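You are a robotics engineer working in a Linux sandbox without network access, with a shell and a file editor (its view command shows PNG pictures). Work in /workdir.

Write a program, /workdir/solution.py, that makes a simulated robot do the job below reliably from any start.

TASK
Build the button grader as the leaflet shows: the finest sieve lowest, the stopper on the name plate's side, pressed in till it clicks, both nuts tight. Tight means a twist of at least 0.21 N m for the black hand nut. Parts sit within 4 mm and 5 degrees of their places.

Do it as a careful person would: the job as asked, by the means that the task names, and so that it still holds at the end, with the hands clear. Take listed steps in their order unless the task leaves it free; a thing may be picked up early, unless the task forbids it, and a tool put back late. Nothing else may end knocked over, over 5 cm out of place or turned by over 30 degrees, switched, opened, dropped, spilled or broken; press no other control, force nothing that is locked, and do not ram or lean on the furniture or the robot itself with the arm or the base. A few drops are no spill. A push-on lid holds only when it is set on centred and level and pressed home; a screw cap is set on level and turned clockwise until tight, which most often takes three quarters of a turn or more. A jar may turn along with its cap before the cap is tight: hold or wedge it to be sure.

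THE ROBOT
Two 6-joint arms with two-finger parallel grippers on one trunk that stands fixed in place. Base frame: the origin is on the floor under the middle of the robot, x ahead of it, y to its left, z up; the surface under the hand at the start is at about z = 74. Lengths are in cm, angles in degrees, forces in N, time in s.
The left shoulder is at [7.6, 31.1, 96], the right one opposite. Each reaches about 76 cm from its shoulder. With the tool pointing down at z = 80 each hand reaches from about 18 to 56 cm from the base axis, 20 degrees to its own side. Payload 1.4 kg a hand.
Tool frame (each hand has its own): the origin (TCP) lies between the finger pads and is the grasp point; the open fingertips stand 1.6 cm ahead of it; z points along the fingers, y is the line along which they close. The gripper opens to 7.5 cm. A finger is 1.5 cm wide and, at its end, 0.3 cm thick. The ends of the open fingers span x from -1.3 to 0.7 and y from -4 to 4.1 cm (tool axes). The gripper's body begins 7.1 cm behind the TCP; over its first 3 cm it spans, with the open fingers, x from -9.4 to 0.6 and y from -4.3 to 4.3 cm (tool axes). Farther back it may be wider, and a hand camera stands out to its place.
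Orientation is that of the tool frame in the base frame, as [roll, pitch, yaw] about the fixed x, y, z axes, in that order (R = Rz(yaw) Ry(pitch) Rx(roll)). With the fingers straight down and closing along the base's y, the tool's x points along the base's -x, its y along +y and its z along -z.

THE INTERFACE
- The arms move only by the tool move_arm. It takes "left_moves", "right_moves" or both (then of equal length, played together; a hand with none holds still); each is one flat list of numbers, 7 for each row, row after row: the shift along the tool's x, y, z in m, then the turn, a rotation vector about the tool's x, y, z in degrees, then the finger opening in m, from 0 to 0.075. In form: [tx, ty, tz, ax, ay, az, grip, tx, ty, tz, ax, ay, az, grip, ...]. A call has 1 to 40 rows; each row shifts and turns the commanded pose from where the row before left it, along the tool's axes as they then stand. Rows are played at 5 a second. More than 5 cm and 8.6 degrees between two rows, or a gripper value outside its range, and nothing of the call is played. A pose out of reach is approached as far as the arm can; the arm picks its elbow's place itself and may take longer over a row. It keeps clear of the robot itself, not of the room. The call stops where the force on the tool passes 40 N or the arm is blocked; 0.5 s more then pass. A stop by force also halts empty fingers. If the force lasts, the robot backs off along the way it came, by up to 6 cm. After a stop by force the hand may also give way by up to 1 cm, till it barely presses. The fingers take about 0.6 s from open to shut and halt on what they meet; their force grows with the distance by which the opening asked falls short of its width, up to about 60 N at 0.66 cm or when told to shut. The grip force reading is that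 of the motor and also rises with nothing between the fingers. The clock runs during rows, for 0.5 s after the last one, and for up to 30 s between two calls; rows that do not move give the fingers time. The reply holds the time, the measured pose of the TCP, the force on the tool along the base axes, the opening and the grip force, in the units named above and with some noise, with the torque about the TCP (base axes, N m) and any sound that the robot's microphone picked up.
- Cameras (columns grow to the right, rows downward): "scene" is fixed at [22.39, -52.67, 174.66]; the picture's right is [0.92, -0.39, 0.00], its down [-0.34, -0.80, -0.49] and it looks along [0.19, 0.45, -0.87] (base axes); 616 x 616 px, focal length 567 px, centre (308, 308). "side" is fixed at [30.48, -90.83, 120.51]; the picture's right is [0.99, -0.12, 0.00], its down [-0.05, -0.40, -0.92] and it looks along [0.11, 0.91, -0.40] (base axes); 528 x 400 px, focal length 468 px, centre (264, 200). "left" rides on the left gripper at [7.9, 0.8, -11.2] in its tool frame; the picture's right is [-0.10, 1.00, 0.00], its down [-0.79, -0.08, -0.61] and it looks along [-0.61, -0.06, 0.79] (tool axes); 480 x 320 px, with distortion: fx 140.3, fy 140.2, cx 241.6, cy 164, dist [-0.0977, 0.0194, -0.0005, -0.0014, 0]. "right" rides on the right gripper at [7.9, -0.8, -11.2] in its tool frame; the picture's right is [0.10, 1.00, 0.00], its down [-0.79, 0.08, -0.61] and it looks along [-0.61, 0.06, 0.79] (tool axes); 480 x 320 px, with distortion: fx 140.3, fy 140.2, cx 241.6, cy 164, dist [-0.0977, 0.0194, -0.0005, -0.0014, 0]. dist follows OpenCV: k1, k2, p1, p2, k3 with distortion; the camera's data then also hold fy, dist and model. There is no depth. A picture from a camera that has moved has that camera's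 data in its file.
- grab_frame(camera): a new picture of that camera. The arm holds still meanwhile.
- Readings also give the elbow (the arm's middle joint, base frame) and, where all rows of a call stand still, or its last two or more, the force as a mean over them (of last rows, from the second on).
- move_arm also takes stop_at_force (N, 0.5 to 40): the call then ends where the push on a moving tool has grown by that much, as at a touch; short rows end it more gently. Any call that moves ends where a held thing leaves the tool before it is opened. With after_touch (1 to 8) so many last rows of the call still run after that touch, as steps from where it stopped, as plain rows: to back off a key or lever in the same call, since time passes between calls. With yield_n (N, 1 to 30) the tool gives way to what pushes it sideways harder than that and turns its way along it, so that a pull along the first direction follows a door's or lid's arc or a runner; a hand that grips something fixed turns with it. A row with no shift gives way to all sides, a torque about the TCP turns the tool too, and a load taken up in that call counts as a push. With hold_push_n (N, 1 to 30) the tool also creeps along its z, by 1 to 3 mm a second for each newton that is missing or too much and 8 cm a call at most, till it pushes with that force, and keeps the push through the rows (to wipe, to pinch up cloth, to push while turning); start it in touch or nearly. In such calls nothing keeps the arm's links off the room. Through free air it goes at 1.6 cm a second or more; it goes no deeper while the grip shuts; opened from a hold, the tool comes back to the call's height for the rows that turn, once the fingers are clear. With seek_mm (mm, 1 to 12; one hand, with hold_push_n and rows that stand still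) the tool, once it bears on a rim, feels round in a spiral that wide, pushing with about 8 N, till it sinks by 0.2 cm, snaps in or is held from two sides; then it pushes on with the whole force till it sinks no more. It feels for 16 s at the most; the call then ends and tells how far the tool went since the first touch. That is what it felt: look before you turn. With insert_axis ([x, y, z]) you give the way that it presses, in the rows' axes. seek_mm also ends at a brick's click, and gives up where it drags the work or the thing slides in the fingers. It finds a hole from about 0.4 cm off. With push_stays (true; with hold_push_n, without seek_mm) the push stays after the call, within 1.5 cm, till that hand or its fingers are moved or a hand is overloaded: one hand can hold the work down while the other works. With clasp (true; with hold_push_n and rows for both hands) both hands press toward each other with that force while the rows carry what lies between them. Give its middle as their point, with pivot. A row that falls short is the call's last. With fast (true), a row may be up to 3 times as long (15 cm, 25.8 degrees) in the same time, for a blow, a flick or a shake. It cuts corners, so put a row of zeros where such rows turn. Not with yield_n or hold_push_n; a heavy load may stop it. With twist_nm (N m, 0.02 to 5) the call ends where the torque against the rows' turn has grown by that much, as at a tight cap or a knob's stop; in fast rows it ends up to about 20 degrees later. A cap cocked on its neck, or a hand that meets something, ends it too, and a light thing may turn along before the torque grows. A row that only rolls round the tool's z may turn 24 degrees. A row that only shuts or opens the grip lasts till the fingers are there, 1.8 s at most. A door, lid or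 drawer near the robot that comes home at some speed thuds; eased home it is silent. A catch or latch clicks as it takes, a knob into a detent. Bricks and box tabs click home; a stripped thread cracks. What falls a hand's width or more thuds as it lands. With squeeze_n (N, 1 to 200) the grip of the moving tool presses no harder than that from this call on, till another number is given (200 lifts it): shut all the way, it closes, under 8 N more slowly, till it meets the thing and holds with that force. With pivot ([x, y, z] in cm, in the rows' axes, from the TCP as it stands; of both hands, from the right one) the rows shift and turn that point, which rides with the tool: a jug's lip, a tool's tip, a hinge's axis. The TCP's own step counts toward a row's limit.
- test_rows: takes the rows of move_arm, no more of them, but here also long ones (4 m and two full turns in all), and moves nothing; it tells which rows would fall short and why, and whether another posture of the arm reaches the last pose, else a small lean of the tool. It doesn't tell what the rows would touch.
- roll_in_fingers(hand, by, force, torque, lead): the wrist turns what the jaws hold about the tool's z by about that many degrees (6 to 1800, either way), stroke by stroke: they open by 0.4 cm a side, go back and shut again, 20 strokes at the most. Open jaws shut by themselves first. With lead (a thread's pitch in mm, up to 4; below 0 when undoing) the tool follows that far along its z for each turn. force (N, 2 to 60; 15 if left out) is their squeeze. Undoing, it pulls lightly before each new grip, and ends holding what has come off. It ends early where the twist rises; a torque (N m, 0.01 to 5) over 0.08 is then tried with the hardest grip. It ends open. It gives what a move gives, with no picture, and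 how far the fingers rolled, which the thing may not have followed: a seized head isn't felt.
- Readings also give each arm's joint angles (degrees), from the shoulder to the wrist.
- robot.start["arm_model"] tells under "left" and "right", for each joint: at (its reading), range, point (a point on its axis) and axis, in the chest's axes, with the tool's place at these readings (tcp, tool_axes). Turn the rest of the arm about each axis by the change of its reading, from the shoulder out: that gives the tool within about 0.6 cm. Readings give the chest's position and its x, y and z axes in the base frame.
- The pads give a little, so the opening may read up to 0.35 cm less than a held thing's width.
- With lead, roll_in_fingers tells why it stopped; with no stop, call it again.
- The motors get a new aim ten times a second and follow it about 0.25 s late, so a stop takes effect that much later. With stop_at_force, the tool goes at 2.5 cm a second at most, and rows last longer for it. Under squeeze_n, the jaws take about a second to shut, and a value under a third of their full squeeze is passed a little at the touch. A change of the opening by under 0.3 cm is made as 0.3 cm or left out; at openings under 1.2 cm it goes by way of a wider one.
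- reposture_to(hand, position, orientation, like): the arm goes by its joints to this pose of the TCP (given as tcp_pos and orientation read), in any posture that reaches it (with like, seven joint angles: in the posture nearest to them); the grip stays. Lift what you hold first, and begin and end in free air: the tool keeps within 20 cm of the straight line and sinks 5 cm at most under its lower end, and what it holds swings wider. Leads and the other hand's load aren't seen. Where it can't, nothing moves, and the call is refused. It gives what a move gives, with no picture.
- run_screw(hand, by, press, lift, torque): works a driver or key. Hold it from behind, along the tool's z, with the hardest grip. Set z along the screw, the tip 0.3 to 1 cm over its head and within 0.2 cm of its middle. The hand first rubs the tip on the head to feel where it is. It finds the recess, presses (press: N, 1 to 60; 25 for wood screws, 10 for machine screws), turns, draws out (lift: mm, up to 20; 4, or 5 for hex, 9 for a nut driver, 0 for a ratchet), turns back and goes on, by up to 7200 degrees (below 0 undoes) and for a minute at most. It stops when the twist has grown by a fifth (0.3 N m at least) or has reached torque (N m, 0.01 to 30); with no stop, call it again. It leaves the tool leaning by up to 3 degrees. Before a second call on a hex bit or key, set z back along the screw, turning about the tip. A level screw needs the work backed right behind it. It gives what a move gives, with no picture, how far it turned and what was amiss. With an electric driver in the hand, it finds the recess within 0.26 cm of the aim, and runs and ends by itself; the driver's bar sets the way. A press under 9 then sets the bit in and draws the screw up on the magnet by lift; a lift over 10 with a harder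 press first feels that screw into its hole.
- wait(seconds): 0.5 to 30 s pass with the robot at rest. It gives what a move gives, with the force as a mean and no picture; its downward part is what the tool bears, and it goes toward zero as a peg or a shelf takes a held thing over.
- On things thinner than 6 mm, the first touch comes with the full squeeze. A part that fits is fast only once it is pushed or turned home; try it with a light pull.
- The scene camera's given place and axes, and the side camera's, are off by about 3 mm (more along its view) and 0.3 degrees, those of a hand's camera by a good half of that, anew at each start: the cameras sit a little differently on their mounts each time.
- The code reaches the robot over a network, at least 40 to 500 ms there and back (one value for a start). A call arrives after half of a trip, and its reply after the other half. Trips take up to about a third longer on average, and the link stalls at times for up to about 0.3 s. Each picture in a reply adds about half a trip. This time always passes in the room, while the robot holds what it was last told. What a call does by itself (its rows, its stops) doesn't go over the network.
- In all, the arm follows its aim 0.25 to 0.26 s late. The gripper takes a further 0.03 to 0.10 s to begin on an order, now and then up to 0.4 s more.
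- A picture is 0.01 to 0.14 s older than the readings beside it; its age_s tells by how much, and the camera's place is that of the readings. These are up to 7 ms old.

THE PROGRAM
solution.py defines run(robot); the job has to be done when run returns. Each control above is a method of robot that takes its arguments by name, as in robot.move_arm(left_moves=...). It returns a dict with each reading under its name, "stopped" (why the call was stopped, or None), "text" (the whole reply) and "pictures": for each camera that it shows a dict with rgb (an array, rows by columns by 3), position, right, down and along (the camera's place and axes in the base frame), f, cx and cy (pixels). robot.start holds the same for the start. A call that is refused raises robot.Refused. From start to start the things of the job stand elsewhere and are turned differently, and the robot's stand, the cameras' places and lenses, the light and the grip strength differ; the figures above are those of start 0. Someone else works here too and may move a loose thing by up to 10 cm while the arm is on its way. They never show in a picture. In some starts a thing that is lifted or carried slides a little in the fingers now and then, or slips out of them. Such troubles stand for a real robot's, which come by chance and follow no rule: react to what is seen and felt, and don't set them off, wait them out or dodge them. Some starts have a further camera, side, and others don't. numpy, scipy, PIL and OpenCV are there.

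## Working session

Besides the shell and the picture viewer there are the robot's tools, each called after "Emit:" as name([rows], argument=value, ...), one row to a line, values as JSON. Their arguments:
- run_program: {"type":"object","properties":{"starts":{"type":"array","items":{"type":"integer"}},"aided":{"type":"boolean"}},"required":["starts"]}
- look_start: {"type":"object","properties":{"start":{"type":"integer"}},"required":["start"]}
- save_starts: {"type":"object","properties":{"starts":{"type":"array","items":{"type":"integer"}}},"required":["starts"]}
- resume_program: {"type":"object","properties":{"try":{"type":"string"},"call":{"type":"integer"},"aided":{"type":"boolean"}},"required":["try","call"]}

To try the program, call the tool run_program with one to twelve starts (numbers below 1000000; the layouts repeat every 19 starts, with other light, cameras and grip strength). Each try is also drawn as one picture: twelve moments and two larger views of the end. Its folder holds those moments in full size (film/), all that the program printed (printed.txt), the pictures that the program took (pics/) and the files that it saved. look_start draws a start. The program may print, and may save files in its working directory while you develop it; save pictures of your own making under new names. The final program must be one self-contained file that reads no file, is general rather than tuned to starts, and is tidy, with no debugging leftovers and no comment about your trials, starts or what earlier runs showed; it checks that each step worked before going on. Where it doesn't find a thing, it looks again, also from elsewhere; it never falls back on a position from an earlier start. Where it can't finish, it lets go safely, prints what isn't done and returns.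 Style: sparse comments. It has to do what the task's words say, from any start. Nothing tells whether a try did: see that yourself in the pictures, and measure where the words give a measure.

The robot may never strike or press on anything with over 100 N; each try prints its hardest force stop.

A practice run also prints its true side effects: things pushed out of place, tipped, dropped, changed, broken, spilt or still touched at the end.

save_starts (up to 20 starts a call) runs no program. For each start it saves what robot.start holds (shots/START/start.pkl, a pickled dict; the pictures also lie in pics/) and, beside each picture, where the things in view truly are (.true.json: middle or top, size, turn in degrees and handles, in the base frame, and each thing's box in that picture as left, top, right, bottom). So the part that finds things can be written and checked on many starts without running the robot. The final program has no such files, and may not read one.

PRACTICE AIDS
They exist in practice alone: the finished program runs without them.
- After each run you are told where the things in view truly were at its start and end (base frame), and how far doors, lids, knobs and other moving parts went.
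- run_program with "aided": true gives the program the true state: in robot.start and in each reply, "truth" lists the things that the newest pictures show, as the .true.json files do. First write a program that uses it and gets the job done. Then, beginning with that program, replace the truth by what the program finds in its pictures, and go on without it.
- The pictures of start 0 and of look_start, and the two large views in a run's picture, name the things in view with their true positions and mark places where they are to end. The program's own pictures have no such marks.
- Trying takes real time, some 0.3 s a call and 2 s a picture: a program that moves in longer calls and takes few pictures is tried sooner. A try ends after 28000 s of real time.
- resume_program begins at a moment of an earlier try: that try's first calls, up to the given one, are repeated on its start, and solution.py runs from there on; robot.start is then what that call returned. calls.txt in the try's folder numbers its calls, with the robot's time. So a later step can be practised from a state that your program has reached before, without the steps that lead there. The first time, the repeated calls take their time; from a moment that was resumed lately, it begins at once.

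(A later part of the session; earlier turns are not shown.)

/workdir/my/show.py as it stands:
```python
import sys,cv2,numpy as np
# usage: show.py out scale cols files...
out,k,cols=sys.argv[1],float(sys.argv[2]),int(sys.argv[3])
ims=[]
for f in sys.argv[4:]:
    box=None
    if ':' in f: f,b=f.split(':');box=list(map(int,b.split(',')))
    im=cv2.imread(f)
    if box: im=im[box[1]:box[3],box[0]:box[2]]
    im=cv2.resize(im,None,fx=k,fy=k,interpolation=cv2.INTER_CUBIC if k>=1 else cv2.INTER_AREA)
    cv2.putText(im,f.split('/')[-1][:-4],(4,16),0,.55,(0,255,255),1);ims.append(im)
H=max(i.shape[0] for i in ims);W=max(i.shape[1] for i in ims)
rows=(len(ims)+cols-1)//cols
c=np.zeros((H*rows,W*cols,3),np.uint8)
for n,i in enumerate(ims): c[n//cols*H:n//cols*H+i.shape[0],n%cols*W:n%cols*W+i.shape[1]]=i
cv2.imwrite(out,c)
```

Emit:
run_program(starts=[0,3,6,10], aided=true)

```text
start 0: the program ran to its end; ended at 271 s after 166 calls; force stops 0; side effects: none; picture: runs/005_start0/film.png
truly, at the start (base frame, cm): grader base middle [49.3, 14.6, 86.4], turned -84.0 degrees; white catch pan middle [64.0, 55.2, 75.5], turned 103.0 degrees; red sieve middle [60.8, -7.1, 75.5], turned 95.0 degrees; yellow sieve middle [45.7, 37.6, 75.5], turned -83.0 degrees; green sieve middle [72.7, -22.5, 75.5], turned 113.0 degrees; blue sieve middle [47.2, 53.6, 75.5], turned -122.0 degrees; black sieve middle [44.1, -6.2, 75.5], turned -91.0 degrees; wooden lid middle [60.6, 34.4, 75.5], turned -94.0 degrees; cross bar middle [29.7, 25.6, 74.6], turned 91.0 degrees; rubber buffer middle [38.4, -40.3, 74.5], turned -65.0 degrees; rubber buffer middle [30.8, -2.6, 74.5], turned 49.0 degrees; orange stopper middle [33.0, -22.9, 75.1], turned -157.0 degrees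; black hand nut middle [33.2, -12.1, 74.8], turned -123.0 degrees; black hand nut middle [48.9, -21.3, 74.8], turned -140.0 degrees
truly, at the end (base frame, cm): grader base middle [49.3, 14.6, 86.4], turned -84.0 degrees; white catch pan middle [64.0, 55.2, 75.5], turned 103.0 degrees; red sieve middle [60.8, -7.1, 75.5], turned 95.0 degrees; yellow sieve middle [45.7, 37.6, 75.5], turned -83.0 degrees; green sieve middle [72.7, -22.5, 75.5], turned 113.0 degrees; blue sieve middle [47.2, 53.6, 75.5], turned -122.0 degrees; black sieve middle [44.1, -6.2, 75.5], turned -91.0 degrees; wooden lid middle [60.6, 34.4, 75.5], turned -94.0 degrees; cross bar middle [29.7, 25.6, 74.6], turned 91.0 degrees; rubber buffer middle [38.4, -40.3, 74.5], turned -65.0 degrees; rubber buffer middle [30.8, -2.6, 74.5], turned 49.0 degrees; orange stopper middle [33.0, -22.9, 75.1], turned -157.0 degrees; black hand nut middle [33.2, -12.1, 74.8], turned -123.0 degrees; black hand nut middle [48.9, -21.3, 74.8], turned -140.0 degrees
, 0.01, 0.04] w 7.5 0.1 q [26.8, 14.0, 0.0, 81.9, 51.0, 119.1, 36.9]  []
 right t 240.9 p [ 26.93 -26.3   98.48] dp [0.36 0.15 0.35] dR [-0.58 -0.5   0.41] F [2.4, 2.9, 1.5] T [-0.06, -0.04, 0.01] w 7.5 0.1 q [25.5, -16.1, 0.0, 118.1, 75.9, 123.9, 86.5]  []
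 right t 245.4 p [ 56.53 -53.2   91.8 ] dp [0.26 0.23 0.53] dR [-0.63 -0.19 -0.26] F [-6.6, 4.6, -1.9] T [-0.1, -0.01, -0.08] w 7.5 0.1 q [-27.8, 42.5, 0.0, 65.6, 36.5, 73.7, -22.5]  []
 right t 250.6 p [ 27.39 -13.21  91.11] dp [ 0.2  -0.16  0.1 ] dR [-0.37 -0.5   0.23] F [-1.6, -1.9, -0.4] T [-0.03, -0.02, 0.04] w 7.5 0.1 q [30.5, 9.2, 0.0, 110.8, 61.2, 88.8, 47.9]  []
 right t 252.2 p [ 28.66 -12.95  90.93] dp [-0.03  0.1  -0.08] dR [-0.4  -0.28  0.03] F [-4.0, -1.8, -1.2] T [0.0, -0.06, -0.04] w 7.5 0.1 q [29.7, 12.1, 0.0, 107.8, 61.7, 88.8, 47.3]  []
 right t 253.6 p [ 27.57 -13.13  90.71] dp [ 0.38 -0.08 -0.3 ] dR [-0.82  0.38  0.16] F [3.2, 1.5, 0.4] T [-0.03, -0.01, 0.04] w 7.5 0.2 q [30.4, 10.8, 0.0, 110.0, 61.5, 88.8, 48.0]  []
 right t 255.2 p [ 27.27 -11.85  91.03] dp [ 0.08 -0.3   0.02] dR [-0.59 -0.22  0.14] F [-4.6, -4.3, -1.9] T [-0.02, -0.09, 0.09] w 7.5 0.1 q [32.8, 10.9, 0.0, 109.0, 61.7, 88.7, 50.3]  []
 right t 256.7 p [ 27.44 -12.94  90.73] dp [ 0.25  0.11 -0.28] dR [-0.82  0.38 -0.04] F [3.4, 2.4, -0.7] T [-0.03, -0.02, -0.07] w 7.5 0.1 q [30.8, 10.8, 0.0, 110.0, 61.6, 88.7, 48.6]  []
 right t 258.2 p [ 27.36 -14.54  90.8 ] dp [ 0.17  0.01 -0.21] dR [-0.79  0.47 -0.04] F [3.2, 2.5, 0.8] T [-0.06, 0.02, -0.06] w 7.5 0.0 q [28.2, 9.0, 0.0, 112.0, 61.5, 88.8, 45.9]  []
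 right t 259.6 p [ 27.18 -13.6   90.99] dp [-0.01 -0.55 -0.02] dR [-0.63 -0.    0.15] F [-2.5, -3.2, -0.6] T [-0.06, 0.01, 0.04] w 7.5 0.1 q [30.0, 9.1, 0.0, 111.3, 61.5, 88.7, 47.6]  []
 right t 261.2 p [ 27.22 -13.49  92.  ] dp [ 0.03 -0.44 -0.51] dR [-0.82  0.38  0.26] F [-0.5, -0.2, -1.9] T [-0.02, -0.06, 0.03] w 7.5 0.0 q [30.2, 9.1, 0.0, 109.1, 64.3, 88.7, 47.7]  []
 right t 262.7 p [ 27.52 -13.28  91.37] dp [ 0.33 -0.23  0.36] dR [-0.21 -0.66  0.22] F [0.0, 0.3, 0.7] T [-0.04, -0.02, 0.02] w 7.5 0.0 q [30.2, 9.1, 0.0, 110.3, 61.7, 88.7, 47.7]  []
 right t 266.8 p [ 50.25 -14.6   95.65] dp [-0.36 -0.03  0.01] dR [-0.59  0.49 -0.45] F [-3.4, -0.1, -0.4] T [-0.04, 0.08, -0.05] w 7.5 0.0 q [15.6, 22.8, 0.0, 86.5, 38.3, 73.9, -23.7]  []
 right t 270.5 p [ 30.75 -41.55  93.96] dp [0.4  0.22 0.58] dR [-0.35 -1.28  0.71] F [0.6, -0.6, 0.8] T [0.04, -0.05, 0.03] w 7.5 0.0 q [-25.0, 8.9, 0.0, 103.9, 65.5, 89.7, -1.4]  []

start 3: the program ran to its end; ended at 230 s after 166 calls; force stops 0; side effects: none; picture: runs/005_start3/film.png
truly, at the start (base frame, cm): grader base middle [45.7, 6.4, 86.4], turned -90.0 degrees; white catch pan middle [59.8, 42.5, 75.5], turned -62.0 degrees; red sieve middle [59.4, -15.9, 75.5], turned 171.0 degrees; yellow sieve middle [34.6, 30.9, 75.5], turned -76.0 degrees; green sieve middle [56.6, -39.0, 75.5], turned -39.0 degrees; blue sieve middle [34.0, 47.2, 75.5], turned 167.0 degrees; black sieve middle [37.3, -16.2, 75.5], turned -11.0 degrees; wooden lid middle [59.8, 26.1, 75.5], turned -84.0 degrees; cross bar middle [30.2, 10.8, 74.6], turned -63.0 degrees; rubber buffer middle [40.6, -27.4, 74.5], turned -148.0 degrees; rubber buffer middle [32.6, -33.6, 74.5], turned 17.0 degrees; orange stopper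 middle [39.9, -47.0, 75.1], turned -104.0 degrees; black hand nut middle [27.3, -29.6, 74.8], turned -136.0 degrees; black hand nut middle [35.1, -28.1, 74.8], turned 30.0 degrees
truly, at the end (base frame, cm): grader base middle [45.7, 6.4, 86.4], turned -90.0 degrees; white catch pan middle [59.8, 42.5, 75.5], turned -62.0 degrees; red sieve middle [59.4, -15.9, 75.5], turned 171.0 degrees; yellow sieve middle [34.6, 30.9, 75.5], turned -76.0 degrees; green sieve middle [56.6, -39.0, 75.5], turned -39.0 degrees; blue sieve middle [34.0, 47.2, 75.5], turned 167.0 degrees; black sieve middle [37.3, -16.2, 75.5], turned -11.0 degrees; wooden lid middle [59.8, 26.1, 75.5], turned -84.0 degrees; cross bar middle [30.2, 10.8, 74.6], turned -63.0 degrees; rubber buffer middle [40.6, -27.4, 74.5], turned -148.0 degrees; rubber buffer middle [32.6, -33.6, 74.5], turned 17.0 degrees; orange stopper middle [39.9, -47.0, 75.1], turned -104.0 degrees; black hand nut middle [27.3, -29.6, 74.8], turned -136.0 degrees; black hand nut middle [35.1, -28.1, 74.8], turned 30.0 degrees
-2.6] T [-0.03, -0.04, -0.02] w 7.5 0.1 q [17.6, -15.2, 0.0, 111.1, 77.5, 57.4, -76.0]  []
 right t 207.0 p [ 40.61 -38.3   94.11] dp [-0.09  0.21 -0.08] dR [0.09 0.15 0.9 ] F [-4.2, 0.5, -0.8] T [0.02, 0.0, 0.04] w 7.5 0.1 q [-4.1, 2.6, 0.0, 114.8, 36.9, 120.9, 46.7]  []
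 right t 209.5 p [ 29.27 -34.38  82.65] dp [ 0.19 -0.14  0.39] dR [-0.8  -0.28 -0.17] F [-0.2, 0.7, 1.8] T [-0.02, 0.06, -0.03] w 7.5 0.0 q [-18.5, 10.1, 0.0, 131.1, 39.1, 89.8, 45.8]  []
 right t 213.7 p [ 25.72  -0.95 102.22] dp [-0.05 -0.2  -0.11] dR [ 0.28  0.41 -0.56] F [-1.0, -4.0, -2.2] T [0.09, 0.0, 0.01] w 7.5 0.1 q [63.3, 9.0, 0.0, 86.1, 71.2, 118.9, 63.8]  []
 right t 214.9 p [ 26.98  -1.11 102.13] dp [-0.29 -0.36 -0.2 ] dR [-0.57  0.36 -0.19] F [-1.8, -2.2, -0.6] T [0.0, 0.02, -0.05] w 7.5 0.1 q [61.5, 10.2, 0.0, 85.0, 70.6, 118.9, 61.2]  []
 right t 216.2 p [ 26.06  -0.62 102.04] dp [ 0.29  0.13 -0.29] dR [-0.15  0.33  0.08] F [1.4, 3.1, 1.3] T [0.05, 0.02, 0.04] w 7.5 0.1 q [63.2, 10.1, 0.0, 85.3, 70.9, 119.0, 62.9]  []
 right t 217.3 p [ 25.8    0.44 102.17] dp [ 0.03 -0.31 -0.16] dR [0.02 0.42 0.08] F [-0.8, -6.1, -3.1] T [0.04, 0.04, 0.05] w 7.5 0.0 q [64.3, 12.0, 0.0, 82.6, 72.1, 119.2, 64.1]  []
 right t 218.6 p [ 25.64  -0.42 101.77] dp [-0.13  0.33 -0.56] dR [-0.64  0.66  0.06] F [0.7, 3.9, 1.9] T [0.02, 0.04, 0.0] w 7.5 0.0 q [64.0, 10.6, 0.0, 85.2, 71.5, 119.1, 63.7]  []
 right t 219.8 p [ 25.72  -2.01 102.07] dp [-0.05  0.24 -0.26] dR [-0.57  0.36 -0.09] F [1.8, 5.6, 3.5] T [-0.03, 0.0, -0.05] w 7.5 0.0 q [62.7, 7.3, 0.0, 88.5, 70.7, 119.1, 62.5]  []
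 right t 221.1 p [ 25.92  -1.02 102.26] dp [ 0.15 -0.27 -0.07] dR [-0.16  0.23 -0.13] F [-0.3, -3.2, -2.7] T [0.0, -0.01, 0.03] w 7.5 0.1 q [63.1, 9.2, 0.0, 85.8, 71.2, 119.1, 63.0]  []
 right t 222.2 p [ 25.88  -0.93 103.72] dp [ 0.11 -0.18 -0.11] dR [0.01 0.22 0.08] F [-0.7, -4.8, -4.0] T [0.04, -0.07, 0.03] w 7.5 0.1 q [63.3, 9.7, 0.0, 81.9, 74.5, 119.1, 62.9]  []
 right t 223.5 p [ 25.9   -0.85 102.43] dp [ 0.13 -0.1   0.1 ] dR [-0.24  0.34  0.02] F [0.8, 2.6, 2.6] T [-0.04, 0.0, 0.03] w 7.5 0.0 q [63.3, 9.6, 0.0, 84.9, 71.9, 119.1, 63.0]  []
 right t 228.3 p [ 32.54 -48.48  87.65] dp [-0.2   0.11  0.23] dR [-0.33  0.31 -0.15] F [-2.3, 3.1, 0.3] T [-0.02, 0.0, -0.05] w 7.5 0.0 q [-34.7, 11.6, 0.0, 115.1, 39.5, 84.6, -22.5]  []
 right t 230.3 p [ 27.2  -38.9   94.55] dp [ 0.43 -0.3   0.14] dR [-0.2  -0.5   0.31] F [2.6, -2.5, -0.6] T [-0.04, -0.06, 0.06] w 7.5 0.1 q [-22.8, -13.3, 0.0, 123.4, 55.0, 87.1, -11.0]  []

start 6: the program ran to its end; ended at 278 s after 166 calls; force stops 0; side effects: none; picture: runs/005_start6/film.png
truly, at the start (base frame, cm): grader base middle [60.4, 9.6, 86.4], turned 39.0 degrees; white catch pan middle [57.1, 53.2, 75.5], turned 156.0 degrees; red sieve middle [64.6, -16.1, 75.5], turned -109.0 degrees; yellow sieve middle [42.1, 33.9, 75.5], turned -82.0 degrees; green sieve middle [53.9, -37.1, 75.5], turned 13.0 degrees; blue sieve middle [40.3, 51.3, 75.5], turned -67.0 degrees; black sieve middle [46.8, -10.7, 75.5], turned -88.0 degrees; wooden lid middle [68.7, 36.5, 75.5], turned -161.0 degrees; cross bar middle [44.3, 11.4, 74.6], turned -90.0 degrees; rubber buffer middle [48.3, -22.4, 74.5], turned 13.0 degrees; rubber buffer middle [41.7, -41.8, 74.5], turned 48.0 degrees; orange stopper middle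 [36.8, 7.8, 75.1], turned -19.0 degrees; black hand nut middle [38.7, -30.5, 74.8], turned -170.0 degrees; black hand nut middle [37.8, -21.7, 74.8], turned 4.0 degrees
truly, at the end (base frame, cm): grader base middle [60.4, 9.6, 86.4], turned 39.0 degrees; white catch pan middle [57.1, 53.2, 75.5], turned 156.0 degrees; red sieve middle [64.6, -16.1, 75.5], turned -109.0 degrees; yellow sieve middle [42.1, 33.9, 75.5], turned -82.0 degrees; green sieve middle [53.9, -37.1, 75.5], turned 13.0 degrees; blue sieve middle [40.3, 51.3, 75.5], turned -67.0 degrees; black sieve middle [46.8, -10.7, 75.5], turned -88.0 degrees; wooden lid middle [68.7, 36.5, 75.5], turned -161.0 degrees; cross bar middle [44.3, 11.4, 74.6], turned -90.0 degrees; rubber buffer middle [48.3, -22.4, 74.5], turned 13.0 degrees; rubber buffer middle [41.7, -41.8, 74.5], turned 48.0 degrees; orange stopper middle [36.8, 7.8, 75.1], turned -19.0 degrees; black hand nut middle [38.7, -30.5, 74.8], turned -170.0 degrees; black hand nut middle [37.8, -21.7, 74.8], turned 4.0 degrees
, 0.01] w 7.49 0.1 q [-1.7, 42.8, 0.0, 79.4, 60.0, 113.3, 97.2]  []
 right t 252.8 p [ 41.85 -44.03  83.5 ] dp [-0.05  0.19  0.23] dR [-0.12 -0.37 -0.31] F [-4.7, 2.7, 0.4] T [-0.04, -0.04, -0.06] w 7.49 0.1 q [-21.0, 39.7, 0.0, 84.3, 55.2, 89.9, -3.3]  []
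 right t 257.0 p [ 33.2  -40.78 100.14] dp [ 0.02  0.07 -0.53] dR [0.61 0.61 0.01] F [-0.8, 2.4, -1.3] T [-0.03, -0.01, -0.06] w 7.49 0.0 q [-32.9, 6.1, 0.0, 94.3, 84.0, 55.8, -96.3]  []
 right t 261.1 p [ 44.81  -7.92 102.99] dp [ 0.01 -0.12  0.34] dR [ 0.89 -0.56  0.32] F [-4.0, -3.4, -3.2] T [0.02, -0.06, 0.03] w 7.49 0.2 q [26.3, 20.4, 0.0, 72.1, 57.1, 75.3, -23.2]  []
 right t 262.6 p [ 46.21  -7.55 103.01] dp [-0.09  0.25  0.36] dR [ 0.78 -0.37  0.08] F [-6.6, -1.9, -4.7] T [-0.01, -0.05, -0.04] w 7.49 0.1 q [26.0, 24.3, 0.0, 66.5, 59.0, 75.3, -23.3]  []
 right t 264.0 p [ 45.06  -7.79 102.42] dp [ 0.26  0.01 -0.23] dR [0.28 0.63 0.2 ] F [5.0, 1.2, 1.7] T [-0.02, 0.05, 0.05] w 7.49 0.0 q [26.4, 22.2, 0.0, 70.6, 58.1, 75.4, -23.0]  []
 right t 265.4 p [ 44.53  -6.44 102.8 ] dp [-0.27 -0.14  0.15] dR [0.45 0.19 0.24] F [-3.5, -2.0, -3.1] T [0.02, 0.04, 0.03] w 7.49 0.1 q [28.4, 22.2, 0.0, 69.8, 58.0, 76.4, -21.3]  []
 right t 266.9 p [ 44.82  -7.6  102.23] dp [ 0.02  0.2  -0.42] dR [-0.08  0.81 -0.16] F [3.1, 2.9, 1.8] T [0.01, 0.05, -0.02] w 7.49 0.1 q [26.9, 22.1, 0.0, 70.9, 58.0, 76.1, -22.3]  []
 right t 268.3 p [ 44.84  -9.03 102.44] dp [ 0.04  0.27 -0.21] dR [-0.18  0.35 -0.42] F [6.1, 2.9, 2.9] T [-0.04, 0.04, -0.02] w 7.49 0.1 q [25.2, 20.3, 0.0, 73.0, 57.7, 75.5, -23.8]  []
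 right t 269.7 p [ 44.56  -8.04 102.81] dp [-0.24 -0.24  0.16] dR [ 0.25 -0.08  0.12] F [-3.4, -1.9, -2.0] T [-0.03, 0.06, 0.02] w 7.49 0.1 q [26.6, 20.4, 0.0, 72.2, 57.7, 75.9, -23.0]  []
 right t 271.2 p [ 44.81  -7.92 104.43] dp [ 0.01 -0.12  0.28] dR [ 0.56 -0.83  0.15] F [-5.4, -3.2, -3.1] T [0.05, -0.06, 0.03] w 7.49 0.1 q [26.6, 21.1, 0.0, 67.8, 60.5, 75.9, -23.0]  []
 right t 272.6 p [ 44.83  -7.81 103.15] dp [ 0.03 -0.01  0.5 ] dR [ 0.39 -0.39  0.21] F [1.3, 0.0, 2.8] T [-0.01, 0.03, 0.05] w 7.49 0.1 q [26.7, 21.0, 0.0, 70.8, 58.1, 75.9, -22.9]  []
 right t 275.7 p [ 38.67 -24.63  95.36] dp [0.04 0.33 0.04] dR [ 0.42  0.24 -0.2 ] F [5.5, 0.2, 2.5] T [0.02, 0.07, -0.01] w 7.49 0.1 q [7.0, 5.3, 0.0, 104.7, 53.3, 76.3, -37.1]  []
 right t 278.1 p [ 27.54 -36.69  95.21] dp [ 0.48  0.19 -0.14] dR [ 0.43 -0.52  0.96] F [3.3, -0.4, 1.8] T [0.01, -0.06, 0.03] w 7.49 0.0 q [-13.6, -4.6, 0.0, 114.7, 66.4, 87.9, -27.5]  []

start 10: the program ran to its end; ended at 306 s after 166 calls; force stops 0; side effects: none; picture: runs/005_start10/film.png
truly, at the start (base frame, cm): grader base middle [59.9, 7.9, 86.4], turned -95.0 degrees; white catch pan middle [66.6, 46.5, 75.5], turned 137.0 degrees; red sieve middle [58.9, -13.9, 75.5], turned 165.0 degrees; yellow sieve middle [38.6, 31.5, 75.5], turned 84.0 degrees; green sieve middle [57.5, -31.5, 75.5], turned -78.0 degrees; blue sieve middle [43.7, 47.8, 75.5], turned -77.0 degrees; black sieve middle [36.6, -15.0, 75.5], turned -114.0 degrees; wooden lid middle [60.4, 28.9, 75.5], turned 12.0 degrees; cross bar middle [34.0, 10.7, 74.6], turned -118.0 degrees; rubber buffer middle [41.6, -46.7, 74.5], turned 77.0 degrees; rubber buffer middle [30.9, -39.7, 74.5], turned -143.0 degrees; orange stopper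 middle [46.7, 9.5, 75.1], turned -133.0 degrees; black hand nut middle [46.4, -42.4, 74.8], turned -90.0 degrees; black hand nut middle [36.5, -27.0, 74.8], turned -95.0 degrees
truly, at the end (base frame, cm): grader base middle [59.9, 7.9, 86.4], turned -95.0 degrees; white catch pan middle [66.6, 46.5, 75.5], turned 137.0 degrees; red sieve middle [58.9, -13.9, 75.5], turned 165.0 degrees; yellow sieve middle [38.6, 31.5, 75.5], turned 84.0 degrees; green sieve middle [57.5, -31.5, 75.5], turned -78.0 degrees; blue sieve middle [43.7, 47.8, 75.5], turned -77.0 degrees; black sieve middle [36.6, -15.0, 75.5], turned -114.0 degrees; wooden lid middle [60.4, 28.9, 75.5], turned 12.0 degrees; cross bar middle [34.0, 10.7, 74.6], turned -118.0 degrees; rubber buffer middle [41.6, -46.7, 74.5], turned 77.0 degrees; rubber buffer middle [30.9, -39.7, 74.5], turned -143.0 degrees; orange stopper middle [46.7, 9.5, 75.1], turned -133.0 degrees; black hand nut middle [46.4, -42.4, 74.8], turned -90.0 degrees; black hand nut middle [36.5, -27.0, 74.8], turned -95.0 degrees
03] w 7.5 0.0 q [-9.1, 22.8, 0.0, 77.3, 81.0, 91.6, -41.7]  []
 right t 276.4 p [ 39.9  -32.8   92.74] dp [-0.05 -0.21 -0.31] dR [-0.53  0.46 -0.22] F [3.7, -1.8, 0.4] T [0.0, 0.08, -0.03] w 7.5 0.0 q [-7.0, 15.8, 0.0, 97.4, 66.7, 70.6, -88.5]  []
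 right t 280.6 p [ 41.2  -40.1   95.07] dp [ 0.08  0.31 -0.35] dR [0.16 0.38 1.  ] F [3.3, -0.3, 0.5] T [0.0, 0.02, 0.02] w 7.5 0.2 q [-19.2, 9.5, 0.0, 101.4, 48.2, 74.4, -34.5]  []
 right t 285.0 p [ 35.58 -10.4  103.08] dp [-0.5  -0.29 -0.41] dR [-0.59 -0.18  0.08] F [-1.8, -1.0, -1.8] T [-0.04, 0.05, -0.02] w 7.5 0.0 q [26.1, -6.5, 0.0, 105.8, 43.8, 66.9, -28.2]  []
 right t 286.9 p [ 37.02 -10.14 103.07] dp [-0.56 -0.03 -0.42] dR [-0.45  0.08 -0.05] F [-3.2, -1.3, -2.8] T [-0.05, 0.04, -0.06] w 7.5 0.0 q [25.2, -3.3, 0.0, 102.9, 43.9, 66.4, -28.6]  []
 right t 288.5 p [ 36.21 -10.09 103.14] dp [ 0.13  0.02 -0.35] dR [-0.19 -0.07  0.15] F [4.9, 1.1, 1.6] T [0.0, 0.0, -0.03] w 7.5 0.0 q [25.9, -5.0, 0.0, 104.4, 43.7, 66.4, -28.2]  []
 right t 290.4 p [ 35.59  -8.84 103.18] dp [-0.49 -0.23 -0.31] dR [-0.21  0.11  0.39] F [-2.1, -3.0, -1.4] T [-0.04, 0.0, 0.09] w 7.5 0.1 q [28.5, -5.0, 0.0, 104.4, 43.0, 67.9, -26.1]  []
 right t 292.0 p [ 36.24  -9.8  103.23] dp [ 0.16  0.31 -0.26] dR [-0.15 -0.42 -0.12] F [3.0, 2.9, 2.0] T [-0.02, -0.05, -0.05] w 7.5 0.0 q [26.5, -5.1, 0.0, 104.4, 43.1, 67.1, -27.5]  []
 right t 294.0 p [ 36.27 -11.39 103.36] dp [ 0.19  0.22 -0.13] dR [-0.07 -0.7  -0.23] F [3.6, 2.7, 2.7] T [-0.02, 0.0, -0.08] w 7.5 0.0 q [23.7, -6.4, 0.0, 105.2, 44.3, 65.5, -29.9]  []
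 right t 295.6 p [ 35.71 -10.22 103.37] dp [-0.37 -0.11 -0.12] dR [ 0.01 -0.33  0.31] F [-0.7, -1.0, -0.3] T [-0.01, -0.01, 0.06] w 7.5 0.0 q [26.0, -6.3, 0.0, 105.2, 43.8, 66.3, -28.2]  []
 right t 297.6 p [ 35.87 -10.17 104.79] dp [-0.21 -0.06 -0.2 ] dR [ 0.17 -0.67  0.31] F [-3.8, -1.1, -4.1] T [0.05, -0.09, 0.04] w 7.5 0.1 q [25.9, -5.9, 0.0, 101.8, 46.5, 66.3, -28.2]  []
 right t 299.2 p [ 35.9  -10.08 103.61] dp [-0.18  0.03  0.12] dR [ 0.15 -0.49  0.34] F [1.6, -0.4, 2.6] T [0.01, 0.05, 0.01] w 7.5 0.0 q [26.1, -5.9, 0.0, 104.4, 44.0, 66.4, -28.1]  []
 right t 303.6 p [ 33.18 -39.45  91.01] dp [-0.13  0.33 -0.12] dR [ 0.16 -0.79  0.88] F [-4.1, 1.3, -1.8] T [-0.01, -0.05, 0.06] w 7.5 0.0 q [-16.7, 11.3, 0.0, 107.7, 57.9, 88.7, -21.8]  []
 right t 306.1 p [ 26.11 -45.04  97.36] dp [ 0.    0.01 -0.55] dR [ 0.02  0.37 -0.15] F [3.1, -2.1, 0.2] T [-0.04, 0.02, -0.08] w 7.5 0.0 q [-34.9, -4.0, 0.0, 109.0, 66.8, 85.0, -31.0]  []
```

```bash
cd /workdir; P=runs/005_start0/pics; ls $P | grep png | head -80 | tr '\n' ' '; python3 - <<'E'
import cv2
a=cv2.imread('/workdir/runs/003_start0/pics/066_left.png')
b=cv2.imread('/workdir/runs/003_start0/pics/061_left.png')
c=cv2.imread('/workdir/runs/004_start0/pics/008_left.png')
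import glob;print(glob.glob('/workdir/runs/004_start0/pics/*.png'))
E
python3 my/show.py my/a.png 3 2 runs/004_start0/pics/007_side.png:150,40,400,260 runs/003_start0/pics/049_side.png:150,40,400,260 runs/003_start0/pics/061_left.png:100,10,350,230 runs/004_start0/pics/004_left.png:110,20,360,240 2>&1 | tail -1
```

```text
000_left.png 000_right.png 000_scene.png 000_side.png 004_scene.png 005_side.png 007_left.png 011_left.png 013_left.png 016_left.png 018_left.png 021_left.png 023_left.png 027_left.png 030_left.png 034_left.png 037_left.png 040_left.png 042_left.png 045_left.png 047_left.png 050_left.png 053_left.png 055_left.png 059_left.png 062_left.png 066_left.png 069_left.png 073_left.png 075_left.png 078_left.png 080_left.png 083_left.png 085_left.png 088_left.png 091_left.png 094_left.png 098_left.png 101_left.png 104_left.png 107_right.png 110_right.png 112_right.png 114_right.png 117_right.png 119_right.png 122_right.png 125_right.png 128_right.png 132_right.png 135_right.png 137_right.png 140_right.png 142_right.png 144_right.png 147_right.png 149_right.png 151_right.png 155_right.png 158_right.png 161_right.png 164_right.png 167_right.png 170_right.png 172_right.png 174_right.png 177_right.png 179_right.png 181_right.png 185_right.png 188_right.png 191_right.png 194_right.png 196_right.png ['/workdir/runs/004_start0/pics/025_side.png', '/workdir/runs/004_start0/pics/000_scene.png', '/workdir/runs/004_start0/pics/000_left.png', '/workdir/runs/004_start0/pics/018_side.png', '/workdir/runs/004_start0/pics/011_left.png', '/workdir/runs/004_start0/pics/000_right.png', '/workdir/runs/004_start0/pics/017_left.png', '/workdir/runs/004_start0/pics/030_scene.png', '/workdir/runs/004_start0/pics/007_left.png', '/workdir/runs/004_start0/pics/008_side.png', '/workdir/runs/004_start0/pics/005_left.png',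 '/workdir/runs/004_start0/pics/000_side.png', '/workdir/runs/004_start0/pics/019_scene.png']
TypeError: 'NoneType' object is not subscriptable[ WARN:0@0.038] global loadsave.cpp:275 findDecoder imread_('/workdir/runs/004_start0/pics/008_left.png'): can't open/read file: check file path/integrity
```

```bash
cd /workdir; python3 my/show.py my/a.png 3 2 runs/004_start0/pics/008_side.png:100,40,380,260 runs/003_start0/pics/049_side.png:100,40,380,260 runs/003_start0/pics/061_left.png:100,10,380,230 runs/004_start0/pics/011_left.png:100,20,380,240
```

```text
(no output)
```

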